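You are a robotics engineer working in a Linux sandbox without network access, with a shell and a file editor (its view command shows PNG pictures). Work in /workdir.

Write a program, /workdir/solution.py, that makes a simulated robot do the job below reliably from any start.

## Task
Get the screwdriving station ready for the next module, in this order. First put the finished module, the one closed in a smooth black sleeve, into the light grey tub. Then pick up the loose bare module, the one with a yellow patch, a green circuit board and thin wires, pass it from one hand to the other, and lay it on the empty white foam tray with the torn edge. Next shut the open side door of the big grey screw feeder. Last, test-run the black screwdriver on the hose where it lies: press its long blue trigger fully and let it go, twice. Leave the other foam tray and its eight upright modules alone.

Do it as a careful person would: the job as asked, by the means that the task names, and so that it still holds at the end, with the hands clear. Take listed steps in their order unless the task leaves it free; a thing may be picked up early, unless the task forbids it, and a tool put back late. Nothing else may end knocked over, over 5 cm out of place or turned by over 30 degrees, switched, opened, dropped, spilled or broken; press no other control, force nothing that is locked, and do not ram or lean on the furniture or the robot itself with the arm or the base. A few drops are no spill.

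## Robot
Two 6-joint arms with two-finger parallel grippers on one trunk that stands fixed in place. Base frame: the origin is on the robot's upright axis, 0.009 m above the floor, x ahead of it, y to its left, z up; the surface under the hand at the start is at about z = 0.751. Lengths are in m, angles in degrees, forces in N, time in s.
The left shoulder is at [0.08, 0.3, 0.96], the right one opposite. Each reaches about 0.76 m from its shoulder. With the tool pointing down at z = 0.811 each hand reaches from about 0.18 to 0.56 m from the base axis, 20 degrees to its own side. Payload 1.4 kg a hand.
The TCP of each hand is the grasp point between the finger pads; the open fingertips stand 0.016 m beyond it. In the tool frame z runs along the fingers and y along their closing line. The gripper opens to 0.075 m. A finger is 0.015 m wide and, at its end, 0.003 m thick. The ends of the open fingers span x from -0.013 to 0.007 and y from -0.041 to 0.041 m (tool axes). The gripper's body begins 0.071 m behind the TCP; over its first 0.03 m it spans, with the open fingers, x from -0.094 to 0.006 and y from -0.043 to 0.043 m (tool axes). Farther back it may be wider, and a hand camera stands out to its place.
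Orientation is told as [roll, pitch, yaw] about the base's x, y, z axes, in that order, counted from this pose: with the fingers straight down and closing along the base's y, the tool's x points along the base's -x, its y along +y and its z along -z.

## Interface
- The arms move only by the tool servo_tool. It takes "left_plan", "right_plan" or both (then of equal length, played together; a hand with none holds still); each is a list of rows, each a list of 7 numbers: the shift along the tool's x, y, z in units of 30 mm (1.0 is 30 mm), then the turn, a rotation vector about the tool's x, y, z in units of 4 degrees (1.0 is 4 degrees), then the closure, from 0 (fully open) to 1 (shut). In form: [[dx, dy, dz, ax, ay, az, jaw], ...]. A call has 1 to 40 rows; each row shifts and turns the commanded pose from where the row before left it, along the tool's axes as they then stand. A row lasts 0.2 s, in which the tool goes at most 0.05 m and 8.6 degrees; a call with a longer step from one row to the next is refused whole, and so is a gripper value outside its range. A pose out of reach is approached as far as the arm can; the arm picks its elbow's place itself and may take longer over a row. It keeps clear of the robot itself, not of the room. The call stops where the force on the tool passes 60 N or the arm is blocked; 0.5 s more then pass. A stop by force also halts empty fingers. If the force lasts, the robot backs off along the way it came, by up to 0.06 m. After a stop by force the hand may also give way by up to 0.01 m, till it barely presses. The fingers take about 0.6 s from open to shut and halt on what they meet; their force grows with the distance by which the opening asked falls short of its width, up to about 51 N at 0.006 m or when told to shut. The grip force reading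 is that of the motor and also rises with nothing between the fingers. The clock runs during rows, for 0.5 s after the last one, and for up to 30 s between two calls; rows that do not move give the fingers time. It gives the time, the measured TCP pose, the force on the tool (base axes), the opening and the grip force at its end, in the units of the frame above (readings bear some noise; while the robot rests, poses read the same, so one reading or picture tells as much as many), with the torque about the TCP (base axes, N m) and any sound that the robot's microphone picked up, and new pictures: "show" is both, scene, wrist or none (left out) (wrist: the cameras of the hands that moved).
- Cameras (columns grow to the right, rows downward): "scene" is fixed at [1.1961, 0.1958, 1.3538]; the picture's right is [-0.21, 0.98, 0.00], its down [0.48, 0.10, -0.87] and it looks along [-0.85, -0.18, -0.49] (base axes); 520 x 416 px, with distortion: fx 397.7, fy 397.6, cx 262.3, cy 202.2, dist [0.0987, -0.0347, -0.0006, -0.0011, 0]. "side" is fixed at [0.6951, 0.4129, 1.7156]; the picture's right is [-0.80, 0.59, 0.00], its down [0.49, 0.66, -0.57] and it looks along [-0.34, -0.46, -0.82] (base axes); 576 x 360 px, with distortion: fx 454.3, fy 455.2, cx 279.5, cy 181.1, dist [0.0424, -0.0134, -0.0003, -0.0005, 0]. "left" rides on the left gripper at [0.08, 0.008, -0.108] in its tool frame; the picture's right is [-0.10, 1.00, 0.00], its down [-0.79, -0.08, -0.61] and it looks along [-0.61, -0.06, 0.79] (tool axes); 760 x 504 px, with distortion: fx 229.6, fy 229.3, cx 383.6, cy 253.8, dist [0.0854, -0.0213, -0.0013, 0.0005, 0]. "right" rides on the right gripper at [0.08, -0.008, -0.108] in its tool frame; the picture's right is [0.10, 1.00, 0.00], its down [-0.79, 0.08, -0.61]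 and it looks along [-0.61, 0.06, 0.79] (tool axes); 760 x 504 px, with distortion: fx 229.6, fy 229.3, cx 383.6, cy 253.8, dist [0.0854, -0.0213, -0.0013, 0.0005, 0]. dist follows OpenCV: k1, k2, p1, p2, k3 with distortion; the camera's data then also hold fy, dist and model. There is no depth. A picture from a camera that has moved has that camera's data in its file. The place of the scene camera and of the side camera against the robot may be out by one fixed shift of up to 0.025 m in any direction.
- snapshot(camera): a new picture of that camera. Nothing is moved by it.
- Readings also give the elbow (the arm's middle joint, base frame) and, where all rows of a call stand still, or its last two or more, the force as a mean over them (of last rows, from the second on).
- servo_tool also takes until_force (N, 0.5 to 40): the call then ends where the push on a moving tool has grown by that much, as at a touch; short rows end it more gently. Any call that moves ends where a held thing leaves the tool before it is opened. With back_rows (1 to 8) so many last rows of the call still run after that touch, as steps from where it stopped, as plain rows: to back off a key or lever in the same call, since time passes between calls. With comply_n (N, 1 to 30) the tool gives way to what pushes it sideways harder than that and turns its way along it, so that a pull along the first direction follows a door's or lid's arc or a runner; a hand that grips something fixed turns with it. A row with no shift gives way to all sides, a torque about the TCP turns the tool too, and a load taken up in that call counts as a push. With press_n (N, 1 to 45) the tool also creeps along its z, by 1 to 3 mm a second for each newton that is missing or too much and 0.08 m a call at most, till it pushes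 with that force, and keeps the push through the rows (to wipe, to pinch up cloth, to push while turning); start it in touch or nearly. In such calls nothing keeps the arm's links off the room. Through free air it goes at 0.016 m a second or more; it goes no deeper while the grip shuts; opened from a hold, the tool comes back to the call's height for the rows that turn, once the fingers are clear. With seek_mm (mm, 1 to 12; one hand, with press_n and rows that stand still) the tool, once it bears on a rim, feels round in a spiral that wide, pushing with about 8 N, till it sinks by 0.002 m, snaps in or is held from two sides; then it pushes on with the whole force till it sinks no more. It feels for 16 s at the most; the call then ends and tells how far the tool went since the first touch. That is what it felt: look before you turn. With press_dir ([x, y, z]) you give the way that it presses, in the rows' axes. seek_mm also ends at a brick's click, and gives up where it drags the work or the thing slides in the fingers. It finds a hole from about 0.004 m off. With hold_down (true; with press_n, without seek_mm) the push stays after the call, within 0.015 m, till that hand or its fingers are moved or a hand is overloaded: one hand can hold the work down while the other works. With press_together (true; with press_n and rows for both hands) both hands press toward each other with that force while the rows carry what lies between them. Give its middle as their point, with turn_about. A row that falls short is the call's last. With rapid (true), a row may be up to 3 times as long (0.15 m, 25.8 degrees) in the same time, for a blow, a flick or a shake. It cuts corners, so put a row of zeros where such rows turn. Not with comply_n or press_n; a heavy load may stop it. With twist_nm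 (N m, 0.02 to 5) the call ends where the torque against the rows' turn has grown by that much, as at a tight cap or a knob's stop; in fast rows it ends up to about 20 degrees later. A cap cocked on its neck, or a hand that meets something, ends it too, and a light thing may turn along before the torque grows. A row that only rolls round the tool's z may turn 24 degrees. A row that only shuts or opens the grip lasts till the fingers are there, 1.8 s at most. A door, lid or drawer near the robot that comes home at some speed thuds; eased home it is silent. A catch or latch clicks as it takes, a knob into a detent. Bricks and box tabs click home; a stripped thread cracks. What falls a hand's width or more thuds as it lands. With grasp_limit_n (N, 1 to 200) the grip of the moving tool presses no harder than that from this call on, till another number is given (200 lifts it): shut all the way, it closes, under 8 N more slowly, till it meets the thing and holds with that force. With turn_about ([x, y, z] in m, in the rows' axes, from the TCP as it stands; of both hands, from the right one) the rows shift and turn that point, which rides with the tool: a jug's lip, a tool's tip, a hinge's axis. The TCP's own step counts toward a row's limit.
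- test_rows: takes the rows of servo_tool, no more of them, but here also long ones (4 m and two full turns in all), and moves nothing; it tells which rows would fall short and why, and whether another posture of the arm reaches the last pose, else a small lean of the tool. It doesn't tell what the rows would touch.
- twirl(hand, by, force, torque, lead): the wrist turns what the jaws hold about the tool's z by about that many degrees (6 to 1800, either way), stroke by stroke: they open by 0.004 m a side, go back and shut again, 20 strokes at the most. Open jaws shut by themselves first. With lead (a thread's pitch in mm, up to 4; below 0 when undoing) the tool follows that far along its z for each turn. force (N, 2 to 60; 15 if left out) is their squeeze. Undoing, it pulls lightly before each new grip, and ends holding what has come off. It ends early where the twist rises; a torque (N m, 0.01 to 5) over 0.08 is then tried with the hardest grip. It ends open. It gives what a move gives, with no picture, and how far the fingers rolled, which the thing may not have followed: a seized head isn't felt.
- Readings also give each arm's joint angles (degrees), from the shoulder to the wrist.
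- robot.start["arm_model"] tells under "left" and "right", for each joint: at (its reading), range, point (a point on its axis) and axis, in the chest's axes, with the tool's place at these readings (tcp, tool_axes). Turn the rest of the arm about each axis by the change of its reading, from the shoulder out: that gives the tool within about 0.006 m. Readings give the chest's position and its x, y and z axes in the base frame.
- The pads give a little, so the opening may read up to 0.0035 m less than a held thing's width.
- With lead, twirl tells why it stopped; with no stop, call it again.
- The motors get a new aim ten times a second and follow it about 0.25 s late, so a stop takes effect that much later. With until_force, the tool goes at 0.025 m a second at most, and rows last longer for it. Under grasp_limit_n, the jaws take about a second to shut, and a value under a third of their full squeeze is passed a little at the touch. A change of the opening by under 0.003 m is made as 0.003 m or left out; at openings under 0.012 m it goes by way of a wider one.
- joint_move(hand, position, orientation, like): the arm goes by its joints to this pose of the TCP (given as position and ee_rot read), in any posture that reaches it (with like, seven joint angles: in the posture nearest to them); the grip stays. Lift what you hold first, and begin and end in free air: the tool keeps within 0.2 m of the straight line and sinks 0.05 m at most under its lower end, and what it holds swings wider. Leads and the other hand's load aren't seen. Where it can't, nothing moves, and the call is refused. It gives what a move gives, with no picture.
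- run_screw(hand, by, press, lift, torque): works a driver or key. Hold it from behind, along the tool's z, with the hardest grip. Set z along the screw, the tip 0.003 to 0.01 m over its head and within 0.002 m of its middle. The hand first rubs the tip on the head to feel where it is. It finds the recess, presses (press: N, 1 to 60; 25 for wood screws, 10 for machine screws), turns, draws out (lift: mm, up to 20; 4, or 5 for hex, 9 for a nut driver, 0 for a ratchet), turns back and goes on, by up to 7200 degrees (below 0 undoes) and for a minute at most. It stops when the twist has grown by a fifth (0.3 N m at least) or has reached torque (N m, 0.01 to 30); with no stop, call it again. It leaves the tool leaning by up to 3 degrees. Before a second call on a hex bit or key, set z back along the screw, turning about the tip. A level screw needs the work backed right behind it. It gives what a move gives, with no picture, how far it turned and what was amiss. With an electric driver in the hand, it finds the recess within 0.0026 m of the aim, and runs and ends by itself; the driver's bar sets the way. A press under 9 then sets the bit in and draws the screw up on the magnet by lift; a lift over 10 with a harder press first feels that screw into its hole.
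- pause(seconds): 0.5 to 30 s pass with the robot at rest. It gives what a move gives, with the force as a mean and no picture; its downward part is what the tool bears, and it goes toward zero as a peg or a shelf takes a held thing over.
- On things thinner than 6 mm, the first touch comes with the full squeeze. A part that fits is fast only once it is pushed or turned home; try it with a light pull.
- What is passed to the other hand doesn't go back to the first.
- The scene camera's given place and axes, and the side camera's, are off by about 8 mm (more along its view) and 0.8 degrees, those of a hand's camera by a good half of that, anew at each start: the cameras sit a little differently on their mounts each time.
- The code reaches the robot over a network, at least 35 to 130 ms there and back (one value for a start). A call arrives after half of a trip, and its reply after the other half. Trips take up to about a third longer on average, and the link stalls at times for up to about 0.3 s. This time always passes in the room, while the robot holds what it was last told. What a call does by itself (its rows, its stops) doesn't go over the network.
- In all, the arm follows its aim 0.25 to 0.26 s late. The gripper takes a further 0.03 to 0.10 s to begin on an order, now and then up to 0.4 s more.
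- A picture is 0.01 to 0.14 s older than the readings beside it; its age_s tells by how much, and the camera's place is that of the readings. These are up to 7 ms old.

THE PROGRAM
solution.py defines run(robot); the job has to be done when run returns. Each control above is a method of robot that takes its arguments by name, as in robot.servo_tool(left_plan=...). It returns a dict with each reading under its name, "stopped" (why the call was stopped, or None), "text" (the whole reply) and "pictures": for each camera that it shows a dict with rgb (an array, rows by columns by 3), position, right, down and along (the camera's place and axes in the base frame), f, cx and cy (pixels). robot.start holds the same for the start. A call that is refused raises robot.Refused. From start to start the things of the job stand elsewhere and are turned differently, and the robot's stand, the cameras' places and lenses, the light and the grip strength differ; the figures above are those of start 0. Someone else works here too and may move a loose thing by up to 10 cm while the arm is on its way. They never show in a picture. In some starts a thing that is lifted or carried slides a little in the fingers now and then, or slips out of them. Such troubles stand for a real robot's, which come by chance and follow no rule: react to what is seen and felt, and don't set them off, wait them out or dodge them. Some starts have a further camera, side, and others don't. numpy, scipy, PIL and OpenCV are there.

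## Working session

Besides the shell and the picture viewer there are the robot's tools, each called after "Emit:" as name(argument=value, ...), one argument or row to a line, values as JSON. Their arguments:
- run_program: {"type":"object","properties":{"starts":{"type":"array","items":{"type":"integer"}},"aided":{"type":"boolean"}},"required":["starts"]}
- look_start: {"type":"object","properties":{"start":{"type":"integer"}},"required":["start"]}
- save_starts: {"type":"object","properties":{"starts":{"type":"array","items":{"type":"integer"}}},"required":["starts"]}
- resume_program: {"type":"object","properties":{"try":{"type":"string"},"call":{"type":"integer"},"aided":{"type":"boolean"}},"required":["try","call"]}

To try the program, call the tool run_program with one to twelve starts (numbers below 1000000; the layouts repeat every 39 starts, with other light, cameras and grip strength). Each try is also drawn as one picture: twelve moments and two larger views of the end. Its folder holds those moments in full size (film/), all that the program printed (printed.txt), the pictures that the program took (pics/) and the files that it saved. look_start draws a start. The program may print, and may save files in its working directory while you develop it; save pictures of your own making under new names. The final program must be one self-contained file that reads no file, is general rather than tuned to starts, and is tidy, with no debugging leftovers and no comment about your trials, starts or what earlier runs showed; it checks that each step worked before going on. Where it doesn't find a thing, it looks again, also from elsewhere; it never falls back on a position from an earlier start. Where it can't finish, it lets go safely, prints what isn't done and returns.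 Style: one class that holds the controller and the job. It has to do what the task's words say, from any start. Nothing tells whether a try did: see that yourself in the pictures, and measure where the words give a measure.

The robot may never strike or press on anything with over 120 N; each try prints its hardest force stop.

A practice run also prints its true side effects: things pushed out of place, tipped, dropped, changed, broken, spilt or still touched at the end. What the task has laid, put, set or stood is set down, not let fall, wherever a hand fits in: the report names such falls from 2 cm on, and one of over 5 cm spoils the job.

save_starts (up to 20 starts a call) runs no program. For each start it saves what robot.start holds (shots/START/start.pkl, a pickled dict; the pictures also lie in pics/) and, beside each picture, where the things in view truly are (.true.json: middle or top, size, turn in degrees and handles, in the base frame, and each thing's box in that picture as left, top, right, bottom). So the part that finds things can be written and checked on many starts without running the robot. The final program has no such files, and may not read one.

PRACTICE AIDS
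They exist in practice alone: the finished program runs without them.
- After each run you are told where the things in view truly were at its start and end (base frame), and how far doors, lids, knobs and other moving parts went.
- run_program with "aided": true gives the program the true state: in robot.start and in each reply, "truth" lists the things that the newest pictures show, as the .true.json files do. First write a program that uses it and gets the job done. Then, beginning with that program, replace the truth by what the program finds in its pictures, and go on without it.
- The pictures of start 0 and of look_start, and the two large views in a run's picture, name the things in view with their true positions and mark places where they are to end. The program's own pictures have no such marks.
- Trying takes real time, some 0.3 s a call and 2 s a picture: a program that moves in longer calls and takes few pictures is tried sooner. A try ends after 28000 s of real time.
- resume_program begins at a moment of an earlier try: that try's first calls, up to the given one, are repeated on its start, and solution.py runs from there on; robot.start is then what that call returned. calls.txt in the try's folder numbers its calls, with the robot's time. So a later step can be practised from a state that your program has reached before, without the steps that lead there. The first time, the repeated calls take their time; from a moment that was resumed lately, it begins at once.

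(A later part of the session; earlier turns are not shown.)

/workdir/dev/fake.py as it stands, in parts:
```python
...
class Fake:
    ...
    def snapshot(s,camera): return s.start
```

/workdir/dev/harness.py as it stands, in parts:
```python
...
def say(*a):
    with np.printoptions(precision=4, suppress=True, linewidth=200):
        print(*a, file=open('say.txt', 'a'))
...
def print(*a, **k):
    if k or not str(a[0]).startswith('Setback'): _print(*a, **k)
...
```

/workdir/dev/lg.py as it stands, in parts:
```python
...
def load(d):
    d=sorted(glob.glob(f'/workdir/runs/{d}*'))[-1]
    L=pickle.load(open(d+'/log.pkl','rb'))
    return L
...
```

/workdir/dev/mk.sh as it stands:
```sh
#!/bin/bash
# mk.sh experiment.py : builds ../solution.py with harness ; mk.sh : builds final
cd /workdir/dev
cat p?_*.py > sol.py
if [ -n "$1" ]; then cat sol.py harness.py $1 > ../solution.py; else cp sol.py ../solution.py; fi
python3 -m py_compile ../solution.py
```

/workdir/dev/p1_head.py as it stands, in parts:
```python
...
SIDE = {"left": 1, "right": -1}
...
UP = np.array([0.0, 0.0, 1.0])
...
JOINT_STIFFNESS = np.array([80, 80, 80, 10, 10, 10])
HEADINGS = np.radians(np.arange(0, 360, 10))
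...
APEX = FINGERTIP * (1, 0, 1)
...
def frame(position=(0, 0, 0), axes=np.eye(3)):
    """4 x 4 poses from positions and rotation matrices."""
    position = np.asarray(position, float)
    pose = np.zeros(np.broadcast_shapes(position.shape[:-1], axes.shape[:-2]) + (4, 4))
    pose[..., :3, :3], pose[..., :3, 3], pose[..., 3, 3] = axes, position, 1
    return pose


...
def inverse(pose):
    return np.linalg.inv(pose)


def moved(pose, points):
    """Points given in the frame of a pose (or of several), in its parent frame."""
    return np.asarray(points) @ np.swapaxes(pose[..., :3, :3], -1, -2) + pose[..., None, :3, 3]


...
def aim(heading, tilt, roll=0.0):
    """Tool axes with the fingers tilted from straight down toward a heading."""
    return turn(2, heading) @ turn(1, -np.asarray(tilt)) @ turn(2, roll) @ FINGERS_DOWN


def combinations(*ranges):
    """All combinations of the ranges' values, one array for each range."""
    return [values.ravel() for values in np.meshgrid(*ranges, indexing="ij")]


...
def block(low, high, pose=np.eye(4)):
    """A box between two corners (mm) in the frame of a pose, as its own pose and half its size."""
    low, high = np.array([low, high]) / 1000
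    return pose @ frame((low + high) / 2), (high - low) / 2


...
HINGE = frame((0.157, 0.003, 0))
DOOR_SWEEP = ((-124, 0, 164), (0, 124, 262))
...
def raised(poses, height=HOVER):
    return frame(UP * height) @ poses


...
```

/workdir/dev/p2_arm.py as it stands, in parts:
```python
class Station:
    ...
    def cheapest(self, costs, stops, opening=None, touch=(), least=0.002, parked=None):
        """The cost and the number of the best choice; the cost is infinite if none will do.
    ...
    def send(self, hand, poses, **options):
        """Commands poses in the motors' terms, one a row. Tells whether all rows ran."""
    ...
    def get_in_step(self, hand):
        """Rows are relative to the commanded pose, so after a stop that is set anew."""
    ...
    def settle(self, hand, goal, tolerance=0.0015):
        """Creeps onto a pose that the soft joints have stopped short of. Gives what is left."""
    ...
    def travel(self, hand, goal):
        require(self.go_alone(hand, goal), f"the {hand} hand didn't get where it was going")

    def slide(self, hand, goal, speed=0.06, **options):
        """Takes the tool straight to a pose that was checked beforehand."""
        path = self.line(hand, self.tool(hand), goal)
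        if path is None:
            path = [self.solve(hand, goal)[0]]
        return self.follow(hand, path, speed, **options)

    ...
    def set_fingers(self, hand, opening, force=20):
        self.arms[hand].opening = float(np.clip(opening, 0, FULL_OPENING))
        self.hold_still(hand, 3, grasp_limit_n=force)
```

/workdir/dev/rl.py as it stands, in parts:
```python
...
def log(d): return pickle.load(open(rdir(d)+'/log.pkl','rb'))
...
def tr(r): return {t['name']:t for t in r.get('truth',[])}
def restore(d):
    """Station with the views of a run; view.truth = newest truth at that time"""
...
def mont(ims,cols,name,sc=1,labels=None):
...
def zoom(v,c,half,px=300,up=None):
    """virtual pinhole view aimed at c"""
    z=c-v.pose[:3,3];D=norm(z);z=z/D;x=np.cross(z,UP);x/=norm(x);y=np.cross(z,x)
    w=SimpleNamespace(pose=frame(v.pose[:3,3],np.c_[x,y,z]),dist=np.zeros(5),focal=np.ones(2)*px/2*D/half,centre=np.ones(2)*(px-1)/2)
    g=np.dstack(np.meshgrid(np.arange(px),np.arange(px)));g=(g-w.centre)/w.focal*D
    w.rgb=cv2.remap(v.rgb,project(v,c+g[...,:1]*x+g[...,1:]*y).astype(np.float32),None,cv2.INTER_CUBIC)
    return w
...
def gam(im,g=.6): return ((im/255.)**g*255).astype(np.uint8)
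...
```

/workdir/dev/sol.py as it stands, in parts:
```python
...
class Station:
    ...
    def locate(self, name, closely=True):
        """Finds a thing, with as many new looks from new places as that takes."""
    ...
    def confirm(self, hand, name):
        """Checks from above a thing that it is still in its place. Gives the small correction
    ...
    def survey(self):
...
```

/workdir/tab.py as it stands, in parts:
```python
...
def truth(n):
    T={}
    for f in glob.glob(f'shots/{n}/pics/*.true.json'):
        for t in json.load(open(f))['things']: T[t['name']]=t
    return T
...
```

```bash
cd /workdir/dev && python3 rev.py '013*' | cut -c1-420 | awk '!/didn.t click/ || c++<3'; for s in 10 29 5 31; do echo == $s; grep -A26 "test_screwdriver" ../runs/013_start$s/say.txt | grep -v "cand\|locate" | cut -c1-110 | head -20; done
```

```text
== 013_start10
   c.sleev 0.8/0; grip 32,34,2,34; c.tub 0.9/4; h.sleev 0.46; c.bare 0.96/2,0.4/3; h.bare -1,0.8; holding 0.47,0.51; in hand 0.88,0.82; c.tray 0.92/6; door 46/0.80,7/0.92; c.screw 0.75/3,0.68/5,0.71/1,0.63/2,0.67/3,0.65/4,0.7/2,0.78/3
   137 v38 t268:!! the trigger didn't click None
   157 v41 t308:!! the trigger didn't click None
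   172 v42 t330:!! the trigger didn't click None
   293 v49 t512:!! the screwdriver is not where it was None
   132:shut_door ['click'] | 290:test_screwdriver>press>lean r STOP stopped in row 2 (right hand): the arm was blocked | 290:test_screwdriver>press>lean clear screw tube moved 4 | 290:test_screwdriver>press>lean screwdriver direction switch moved 4 | 291:test_screwdriver>press>lean auto-feed screwdriver moved 10 | 291:test_screwdriver>press>lean screwdriver direction switch moved 16 | 291:test_screwdriver>press>lean 
== 013_start19
   c.sleev 0.84/0; grip 34,35,2,35; c.tub 0.86/2; h.sleev 0.47; c.bare 0.8/2,0.85/2; h.bare -1,0.71; holding 0.6,0.86; in hand 0.86,0.83; c.tray 0.89/8; door 41/0.67,-1/0.61; c.screw 0.87/2
   113:shut_door ['click']
== 013_start29
   c.sleev 0.85/1; grip 34,34,2,34; c.tub 0.88/1; h.sleev 0.56; c.bare 0.95/1,0.73/3; h.bare -1,0.72; holding 0.73,0.84; in hand 0.88,0.82; c.tray 0.88/9; door 34/0.72,2/0.95; c.screw 0.78/3,0.81/26,0.76/3
   165 v39 t304:!! the screwdriver is not where it was None
   115:locate>look_at plastic crumb moved 30 | 123:shut_door l F23 | 123:shut_door ['click'] | 150:test_screwdriver>press>lean r STOP stopped in row 6 (right hand): the force on the to | 150:test_screwdriver>press>lean auto-feed screwdriver moved 11 | 150:test_screwdriver>press>lean screwdriver direction switch moved 8 | 150:test_screwdriver>press>lean clear screw tube moved 31 | 151:test_screwdriver>press>lean auto-
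== 013_start3
   c.sleev 0.88/1; grip 35,3,35; c.tub 0.87/4; h.sleev 0.61; c.bare 0.9/1; holding 0.54,0.56; in hand 0.9,0.9; c.tray 0.98/4; h.bare 0.73; door 43/0.68,2/0.86; c.screw 0.92/3
   39:locate>look_at l F18 | 92:locate>look_at l F17 | 96:shut_door>see_door>look_at plastic crumb moved 105 | 102:shut_door ['click']
== 013_start31
   c.sleev 0.74/1; grip 32,20,2,34; c.tub 0.75/5; h.sleev 0.61; c.bare 0.88/1,0.58/3; h.bare -1,0.72; holding 0.65,0.8; in hand 0.9,0.82; c.tray 0.89/2; door 46/0.69,3/0.70; c.screw 0.78/2,0.75/2
   69:pick>reach_down>slide r F16 | 129:shut_door ['click']
== 013_start35
   c.sleev 0.85/1; grip 33,21,2,35; c.tub 0.79/6; h.sleev 0.55; c.bare 0.95/0,0.88/1,0.46/2; h.bare -1,-1,0.79; holding 0.48,0.49; in hand 0.86,0.79; c.tray 0.87/10; door 36/0.58,6/0.73; c.screw 0.72/1,0.64/3,0.72/3,0.63/2,0.64/2,0.71/1,0.64/2,0.66/3
   61 v22 t111:[61 v22 t111] nudge_toward bare module right
   118:lay_down>travel l F17 | 136:shut_door l F16 | 136:shut_door ['click'] | 145:test_screwdriver>travel r F16 | 158:test_screwdriver>press>lean r STOP stopped in row 2 (right hand): the arm was blocked | 159:test_screwdriver>press>lean auto-feed screwdriver moved 8 | 159:test_screwdriver>press>lean screwdriver direction switch moved 5 | 159:test_screwdriver>press>lean clear screw tube moved 4 | 187:test_screwdrive
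== 013_start5
   c.sleev 0.79/0; grip 32,34,10,34; c.tub 0.81/5; h.sleev 0.47; c.bare 0.96/8,0.96/2,0.24/5; h.bare -1,-1,0.77; holding 0.43,0.8,0.72,0.67; in hand 0.89,0.87,0.87; c.tray 0.89/8; door 34/0.49,2/0.56; c.screw 0.79/3,0.72/3,0.75/3,0.75/3,0.72/3,0.72/5,0.82/3,0.7/1
   60 v22 t113:!! the bare module is not where it was None
   101 v30 t199:!! the other hand can't get at the module None
   94:pick>reach_down>settle r F17 | 95:pick>reach_down>settle r F24 | 96:pick>reach_down>settle r F29 | 97:pick>reach_down>settle r F31 | 98:grip>set_fingers>hold_still r F31 | 99:pick>grip>hold_still r F31 | 146:shut_door>press>lean ['click'] | 199:test_screwdriver>press>lean r STOP stopped in row 6 (right hand): the arm was blocked | 329:test_screwdriver>press>lean r STOP stopped in row 6 (right hand): the arm was
== 013_start7
   c.sleev 0.84/1; grip 33,2,35; c.tub 0.83/5; h.sleev 0.46; c.bare 0.72/3; holding 0.92,0.6; in hand 0.85,0.78; c.tray 0.88/2; h.bare 0.69; door 40/0.44,2/0.95; c.screw 0.91/4
   101:shut_door ['click']
== 10
[137 v38 t268] test_screwdriver
   trigger plan right 0.4 [20. 55.] 0.022
   confirm screwdriver 0.75 3.2 1.0
   lean 3 [-0.3505 -0.124  -2.4032] [0.8, 0.4, 4.3] 1
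   lean 6 [ 2.0353  0.4915 -4.0882] [2.9, 0.8, 6.0] 1
   lean 9 [ 1.2269  0.9012 -5.2184] [5.9, 1.1, 8.9] 1
   lean 12 [-2.3893 -1.0783 -8.9274] [4.0, 1.8, 11.0] 1
   lean 15 [-2.7225 -1.2787 -9.9742] [3.5, 0.9, 14.2] 1
   lean 18 [ -5.0239  -2.0884 -13.0875] [3.7, 2.7, 17.2] 1
   lean 21 [-11.2255  -3.9823 -16.1737] [-3.8, -1.8, 20.3] 1
   lean 0.0 [-0.3496 -3.1437 -1.3914] [-0.5, 0.0, 0.9] 1
  !! the trigger didn't click None
[157 v41 t308] test_screwdriver
   trigger plan right 0.42 [10. 55.] 0.022
   confirm screwdriver 0.68 4.9 0.98
   lean 3 [-0.6923 -0.0771 -2.1012] [3.4, 1.3, 4.6] 1
   lean 6 [ 0.9756  0.822  -3.9767] [4.2, 2.0, 6.3] 1
   lean 9 [ 0.6236  0.4073 -5.7284] [5.6, 2.7, 8.7] 1
   lean 12 [-1.4332 -0.3326 -8.4025] [3.6, 0.9, 11.7] 1
   lean 15 [ -4.5431  -1.4395 -11.0725] [4.8, 1.9, 14.1] 1
== 29
[128 v36 t240] test_screwdriver
   trigger plan right 0.22 [30. 50.] 0.022
   confirm screwdriver 0.78 2.8 1.0
   lean 3 [ 1.6684  1.1129 -2.0129] [1.4, 0.9, 3.1] 1
   lean 6 [-0.2405  1.2419 -4.0388] [0.2, -0.4, 6.2] 1
   lean 9 [ 0.5705  0.5949 -5.7903] [5.2, 2.2, 8.4] 1
   lean 12 [-2.6745 -0.1686 -9.4326] [-1.2, 0.3, 12.4] 1
   lean 15 [ -5.7558  -1.0093 -10.2397] [-0.2, 0.0, 15.5] 1
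   lean 18 [ -6.7991  -1.4943 -13.3903] [-0.2, 0.4, 18.1] 1
   lean 21 [ -9.3798  -1.5664 -16.6984] [-0.2, 0.5, 20.9] 2
   lean 30.0 [-34.543   -5.4079 -36.3629] [-11.0, -2.7, 3.3] 2
   lean 0.0 [-28.5004  -6.4789 -33.4981] [-10.9, -2.7, 2.6] 2
   lean 3 [0. 0. 0.] [0.5, -0.4, 4.9] 2
   lean 6 [-0.8783  0.402  -1.7979] [3.8, 0.2, 6.0] 2
   lean 9 [-1.6901  0.1723 -3.134 ] [3.0, 0.1, 9.3] 2
   lean 12 [-2.7809 -0.1364 -4.8631] [-2.4, -1.5, 11.7] 2
   lean 15 [-2.7809 -0.1364 -4.8631] [0.5, -0.5, 16.0] 2
   lean 18 [-5.0404 -0.7541 -7.3761] [-7.5, -3.2, 18.5] 2
   lean 21 [-5.8151 -0.994  -9.1653] [-4.9, -0.4, 20.3] 2
   lean 24 [ -8.6467  -1.7763 -13.5272] [-2.7, -2.7, 23.3] 2
== 5
[153 v45 t299] test_screwdriver
   trigger plan right 0.1 [330.  35.] 0.022
   confirm screwdriver 0.79 2.9 0.95
   lean 3 [-0.8892  0.0622 -1.2441] [-0.5, 0.1, 6.3] 1
   lean 6 [-1.261   0.1326 -1.4025] [-1.7, 1.1, 8.3] 1
   lean 9 [-1.3675  0.1151 -1.9522] [1.5, 1.0, 11.1] 1
   lean 12 [-1.6328  0.111  -2.6802] [0.7, 1.3, 14.7] 1
   lean 15 [-3.8316  0.3873 -4.0901] [0.1, 0.3, 15.8] 1
   lean 18 [-5.7081  1.1354 -5.995 ] [0.6, 0.0, 18.8] 1
   lean 21 [-7.0682  1.1123 -7.0021] [-0.6, -0.1, 21.3] 1
   lean 24 [ -8.4382   1.0893 -10.2176] [2.5, -0.6, 23.1] 1
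   lean 27 [ -9.1172   1.0773 -12.188 ] [0.7, 0.3, 24.9] 1
   lean 30 [ -9.6844   1.0679 -13.6163] [1.5, -0.2, 27.8] 1
   lean 0.0 [-0.037  -0.2042 -0.6561] [-2.3, 0.9, 3.6] 1
  !! the trigger didn't click None
[178 v48 t340] test_screwdriver
   trigger plan right 0.24 [310.  40.] 0.022
   confirm screwdriver 0.72 3.0 0.95
   lean 3 [ 0.0673  0.0576 -0.0006] [1.0, 0.7, 6.4] 1
   lean 6 [-0.7129 -0.3193 -1.3396] [1.2, -0.4, 8.8] 1
== 31
[134 v37 t260] test_screwdriver
   trigger plan left -0.06 [10. 15.] 0.022
   confirm screwdriver 0.78 1.6 0.98
   lean 3 [-0.0533 -0.3119 -0.4966] [-3.5, 1.1, 3.3] 1
   lean 6 [-0.0968 -0.2997 -0.9342] [5.3, -0.3, 7.5] 1
   lean 9 [-0.5939 -1.0924 -1.4729] [3.4, -0.9, 10.4] 1
   lean 12 [-0.8822 -1.0173 -1.7713] [-5.7, 1.8, 11.2] 1
   lean 15 [-1.2178 -0.9289 -2.4873] [-4.2, 0.4, 14.7] 1
   lean 18 [-1.1457 -0.7513 -2.5742] [-3.8, 1.6, 16.8] 1
   lean 21 [-1.9557 -0.5385 -4.0157] [2.0, 0.0, 22.6] 1
   lean 24 [-3.5066 -0.1323 -6.2694] [2.9, -0.5, 24.0] 1
   lean 27 [-3.804  -0.0548 -6.5574] [0.6, -0.5, 27.3] 1
   lean 30 [ -5.1614   0.3059 -10.7621] [1.8, -0.4, 28.4] 1
   lean 33 [ -5.6293   0.7559 -11.6527] [1.9, -0.4, 30.0] 1
   lean 36 [ -6.3365   0.9407 -12.5229] [-4.7, 0.2, 32.8] 1
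   lean 39 [ -6.609    1.0131 -13.376 ] [-3.7, 1.2, 34.7] 1
   lean 42 [ -6.609    1.0131 -13.376 ] [-0.4, 0.1, 39.6] 1
   lean 45 [ -7.4556   1.2353 -14.8049] [4.1, -0.6, 42.8] 1
   lean 0.0 [-0.4293 -0.6164  0.5249] [7.4, -1.8, 3.0] 1
  !! the trigger didn't click None
```

View /workdir/runs/013_start10/film.png

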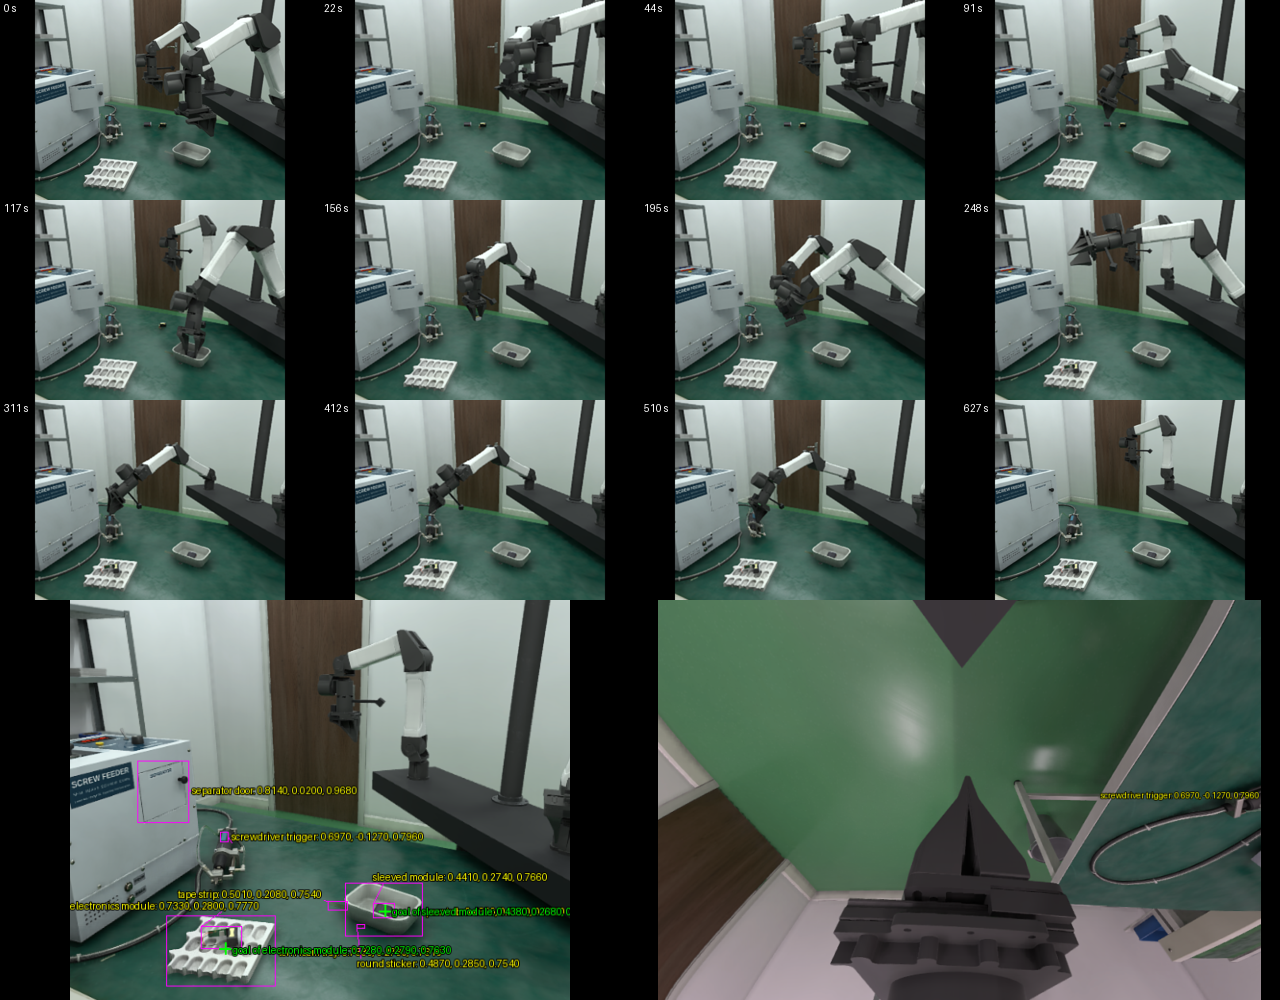

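```bash
cd /workdir/dev && cat > trg.py <<'E'
from rl import *
for d in sys.argv[1:]:
  for D in sorted(glob.glob(f'/workdir/runs/{d}')):
    L=pickle.load(open(D+'/log.pkl','rb'));print('==',os.path.basename(D),[l.strip()[13:] for l in open(D+'/say.txt') if 'trigger plan' in l][:4]);o=[];n=0
    for i,(nm,r,kw,st) in enumerate(L):
        if 'test_screwdriver' in st and nm=='servo_tool':
            h='left' if 'left_plan' in kw else 'right';t=tr(r).get('screwdriver trigger',{})
            if 'lean' in st: o.append('%.0f:%.1f%s'%(r[h+'_force'][2],abs(t.get('now',np.nan)),'*'*('heard' in r['text'])));j=i
            elif o:
                if n<4: print('  ',j,' '.join(o))
                o=[];n+=1
E
python3 trg.py '013*' '012*'
```

```text
== 013_start10 ['right 0.4 [20. 55.] 0.022', 'right 0.42 [10. 55.] 0.022', 'right 0.45 [ 0. 55.] 0.022', 'right 0.54 [ 0. 60.] 0.022']
   156 4:0.0 6:0.0 9:0.0 11:0.0 14:0.0 17:0.1 20:0.4 1:0.0
   171 5:0.0 6:0.0 9:0.0 12:0.0 14:0.0 17:0.0 3:0.0
   188 4:0.0 6:0.0 9:0.0 12:0.0 15:0.0 18:0.0 20:0.5 2:0.0
   205 4:0.0 6:0.0 9:0.0 11:0.0 13:0.0 18:0.0 2:0.0
== 013_start19 ['right -0.21 [110.  10.] 0.022']
   133 7:0.0 7:0.0 12:1.2 13:1.5* 21:3.4 4:0.0
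   142 6:0.0 9:0.2 11:0.7 15:2.1* 22:3.4 5:0.0
== 013_start29 ['right 0.22 [30. 50.] 0.022', 'right 0.26 [10. 45.] 0.022', 'right 0.25 [20. 50.] 0.022']
   151 3:0.0 6:0.0 8:0.0 12:0.4 16:0.8 18:1.7 21:2.5* 3:0.0 3:0.0
   163 5:0.0 6:0.0 9:0.0 12:0.0 16:0.0 18:0.0 20:0.0 23:0.0 1:0.0
   190 4:0.0 7:0.0 9:0.0 13:0.0 15:1.0 17:1.5 19:2.3* 4:0.7 2:0.6
== 013_start3 ['right -0.24 [100.   0.] 0.022']
   128 7:0.0 10:0.0 12:0.0 14:0.0 17:0.0 19:0.5 23:1.0 24:1.4 28:1.9 27:2.0 30:2.5* 46:3.4 4:0.0
   144 7:0.0 8:0.0 13:0.0 15:0.0 18:0.0 19:0.5 22:1.2 26:1.6 26:1.9 29:2.2* 42:3.4 4:0.0
== 013_start31 ['left -0.06 [10. 15.] 0.022', 'left 0.19 [10. 40.] 0.022']
   163 3:0.0 8:0.0 10:0.0 11:0.0 15:0.0 17:0.0 23:0.0 24:0.0 27:0.0 28:0.0 30:0.0 33:0.0 35:0.0 40:0.0 43:0.0 3:0.0
   180 6:0.0 9:0.0 11:0.4 14:1.2 15:1.6 18:2.7* 27:3.4 1:0.0
   195 7:0.0 8:0.0 11:0.4 14:1.1 15:2.0 18:2.6* 27:3.4 1:0.0
== 013_start35 ['right 0.59 [30. 60.] 0.022', 'right 0.66 [10. 60.] 0.022', 'right 0.74 [30. 60.] 0.016', 'right 0.87 [ 0. 60.] 0.022']
   159 5:0.0 8:0.0 10:0.0 13:0.0 14:0.2 17:0.7 4:0.0 3:0.0
   170 4:0.0 -1:0.0
   188 4:0.0 7:0.0 9:0.0 12:0.0 13:0.0 18:0.0 4:0.0 2:0.0
   199 3:0.0 2:0.0
== 013_start5 ['right 0.1 [330.  35.] 0.022', 'right 0.24 [310.  40.] 0.022', 'right 0.14 [330.  40.] 0.022', 'right 0.22 [330.  40.] 0.022']
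   176 6:0.0 8:0.0 11:0.0 15:0.0 16:0.0 19:0.4 21:0.5 23:1.1 25:1.1 28:1.7 4:0.0
   200 6:0.0 9:0.0 11:0.0 14:0.0 17:0.1 20:0.3 21:0.5 24:1.1 24:1.1 27:1.6 30:2.3* 2:0.0 2:0.0
   218 7:0.0 7:0.0 12:0.0 13:0.0 15:0.0 18:0.0 20:0.0 23:0.0 26:0.0 26:0.0 28:0.0 31:0.0 33:0.0 36:0.0 2:0.0
   240 6:0.0 10:0.0 13:0.0 14:0.0 17:0.0 18:0.3 21:0.7 22:0.8 25:0.9 4:0.0
== 013_start7 ['right -0.23 [90.  0.] 0.022']
   121 7:1.0 8:1.9 10:3.0* 17:3.4 4:0.9
   132 6:1.2 9:2.7* 13:3.4 5:0.6
== 012_start1 ['right -0.27 [90.  0.] 0.022']
   136 6:0.0 8:0.1 9:0.6 12:2.1* 20:3.4 3:0.0
   147 6:0.0 8:0.3 10:1.2 13:1.8 16:3.3* 24:3.4 4:0.0
== 012_start11 ['left 0.11 [ 0. 45.] 0.022']
   164 4:0.0 7:1.2 10:3.4* 16:3.4 1:0.0
   173 4:0.0 7:1.7 9:3.4* 17:3.4 2:0.0
== 012_start2 ['right 0.15 [10. 45.] 0.022']
   305 4:0.9 8:2.4* 13:3.4 2:0.0
   316 5:0.6 7:2.8* 13:3.4 -0:0.0
== 012_start4 ['right 0.09 [100.   0.] 0.022']
   135 5:0.0 9:0.0 10:0.0 13:0.0 15:0.2 17:0.3 21:0.8 23:1.2 25:1.9 27:2.1* 42:3.4 2:0.0
   152 6:0.0 8:0.0 9:0.0 14:0.0 16:0.0 18:0.4 20:1.0 24:1.4 25:1.8 27:2.2* 43:3.4 3:0.0
```

```bash
cd /workdir/dev && python3 - <<'E'
from rl import *
st=restore('013_start10');a=st.arms['right'];print(np.degrees(a.low),np.degrees(a.high),a.links,a.grip)
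L=log('013_start35');print(L[158][1]['text'][:900]); print(tr(L[158][1])['screwdriver trigger'])
ims=[]
for s in ('013_start10','013_start29','013_start5','013_start31'):
    st=restore(s);V=[v for v in st.views if 'test_screwdriver' in st.L[v.call][3]][:3]
    V=[V[0]]*(3-len(V))+V
    for v in V: ims.append(gam(zoom(v,np.array(v.truth['screwdriver trigger']['centre']),0.085,330).rgb,.7))
mont([ims[i*3+j] for j in range(3) for i in range(4)],4,'o')
E
```

```text
[-146.      -86.       25.7638  -86.       14.     -116.    ] [171. 116. 163.  86. 166. 116.] (np.float64(0.020000249998437525), np.float64(0.2639475137219519), np.float64(0.25228828748081034), np.float64(0.07393946358181744)) [ 0.044  -0.0001  0.1663]
clock: 317.7
left_position: [0.2116, 0.4783, 0.9771]
left_ee_rot: [1.5, 0.0, 46.5]
left_force: [-0.8, -0.1, 0.8]
left_torque: [0.04, -0.05, 0.03]
left_width: 0.0749
left_grip_force: 0.1
left_joint angles: [-48.3, 1.2, 0.0, 104.0, 74.7, 91.5, -1.7]
left_elbow: [0.0769, 0.3187, 1.2241]
right_position: [0.7051, -0.0403, 0.8151]
right_ee_rot: [3.6, -62.8, 24.9]
right_force: [-13.2, -4.8, 4.3]
right_torque: [-0.01, 0.06, -0.03]
right_width: 0.0
right_grip_force: 31.5
right_joint angles: [20.2, 69.4, 0.0, 54.9, -7.0, 82.3, -2.1]
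right_elbow: [0.311, -0.208, 1.0529]
right joints allow a turn about the tool's z of: [120.0, -110.0]
chest position: [-0.0003, 0.0001, 0.9598]
chest axes: [[1.0, -0.0001, 0.0002], [0.0001, 1.0, 0.0], [-0.0002, 0.0, 1.0]]
stops so far: 1
stopped in row 2 (right hand): the arm was blocked (hand on something outside); the commanded pose is now the measured one
{'name': 'screwdriver trigger', 'centre': [0.709, -0.063, 0.801], 'handles': [[0.712, -0.042, 0.803]], 'moves': 'turns', 'axis': [-0.99, 0.13, 0.0], 'pivot': [0.705, -0.094, 0.799], 'now': -0.0, 'shut_open': [0.0, 3.0]}
```

View /workdir/v/o.png

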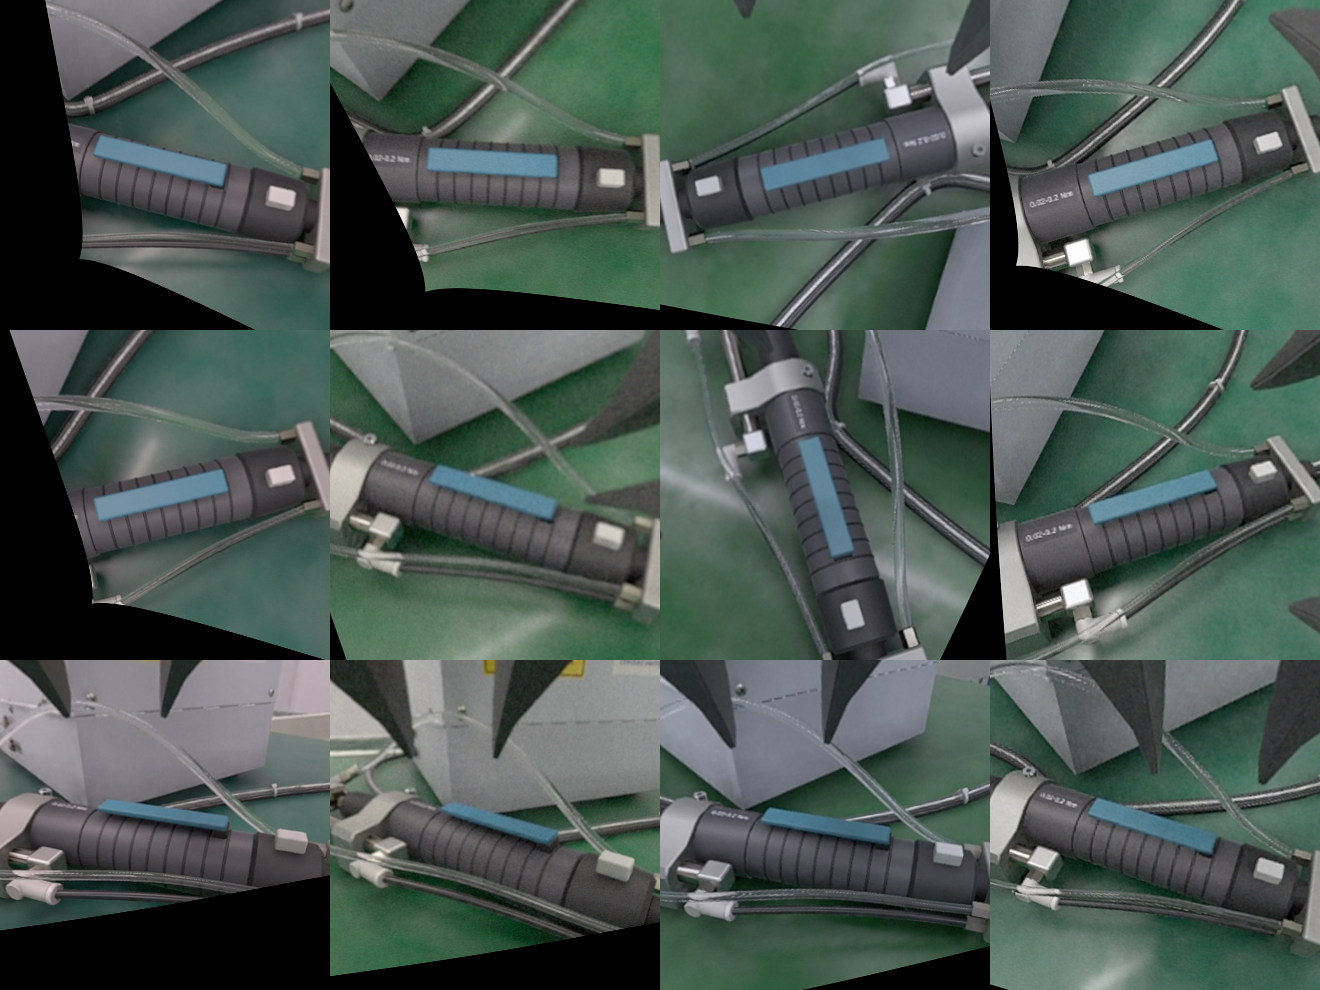

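```bash
cd /workdir/dev && cat > x4.py <<'E'
def main(self, rec):
    self.survey(); self.solids['door'] = [block(*DOOR_SWEEP, self.things["feeder"] @ HINGE)]
    self.locate("screwdriver")
    heading, tilt, along = combinations(HEADINGS, np.radians(np.arange(0, 61, 5)), [0.022])
    spots = moved(self.things["screwdriver"], np.c_[along, 0 * along, 0 * along + 0.044])
    tools, costs = frame(spots, aim(heading, tilt)) @ frame(-APEX), abs(tilt - 0.15) - 30 * along
    cost, best, hand = min((*self.cheapest(costs, [(hand, raised(tools, height)) for height in (-0.004, 0.04)], 0, ("screwdriver",)), hand) for hand in SIDE)
    say("plan", hand, round(cost, 2), np.degrees([heading[best], tilt[best]]))
    self.arms[hand].opening = 0.04
    self.travel(hand, raised(tools[best], 0.04))
    tool0 = self.confirm(hand, "screwdriver") @ tools[best]
    self.set_fingers(hand, 0, 10)
    D = self.things['screwdriver']
    def T(name='screwdriver trigger'):
        for _, r, _, _ in rec.log[::-1]:
            for t in r.get('truth', []):
                if t['name'] == name: return t
    h0 = np.array(T()['handles'][0])
    say('handle in own frame', moved(inverse(D), [h0]) * 1000)
    for d in (0, -3, 3, -6, 6, -9, 9):
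        off = np.array(T()['handles'][0]) - h0; off[2] = 0
        tool = frame(D[:3, 1] * d / 1000 + off) @ tool0
        self.slide(hand, raised(tool, 0.008), 0.04)
        self.settle(hand, raised(tool, 0.008), 0.0012)
        self.slide(hand, raised(tool, -0.002), 0.02)
        at = lambda: (moved(inverse(D), moved(self.tool(hand), [APEX]) - off)[0] * 1000).round(1)
        a0 = at()
        joints, start = self.joints(hand), self.arms[hand].sent
        tips = moved(self.tool(hand, joints + 1e-4 * np.eye(7, 6)), [APEX])[:, 0]
        give = (tips[:6] - tips[6]) @ -UP / 1e-4 / JOINT_STIFFNESS
        def lean(*forces):
            bent = self.tool(hand, joints + np.outer(forces, give))
            return self.send(hand, bent @ inverse(self.tool(hand, joints)) @ start)
        o = []
        for f in range(4, 25, 4):
            ok = lean(f, f); o.append(f'{f}:{abs(T()["now"])}{at()[1:]}')
            if f == 8 and d == 0: rec.snapshot(camera=hand)
            if not ok or T()['now'] > .3: break
        if ok: lean(*np.linspace(f, 0, 4))
        self.slide(hand, raised(tool, 0.03), 0.04); self.get_in_step(hand)
        say(d, (off * 1000)[:2], a0, 'OK ' if ok else 'STOP', o[0], *o[-2:])
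E
./mk.sh x4.py
```

```text
(no output)
```

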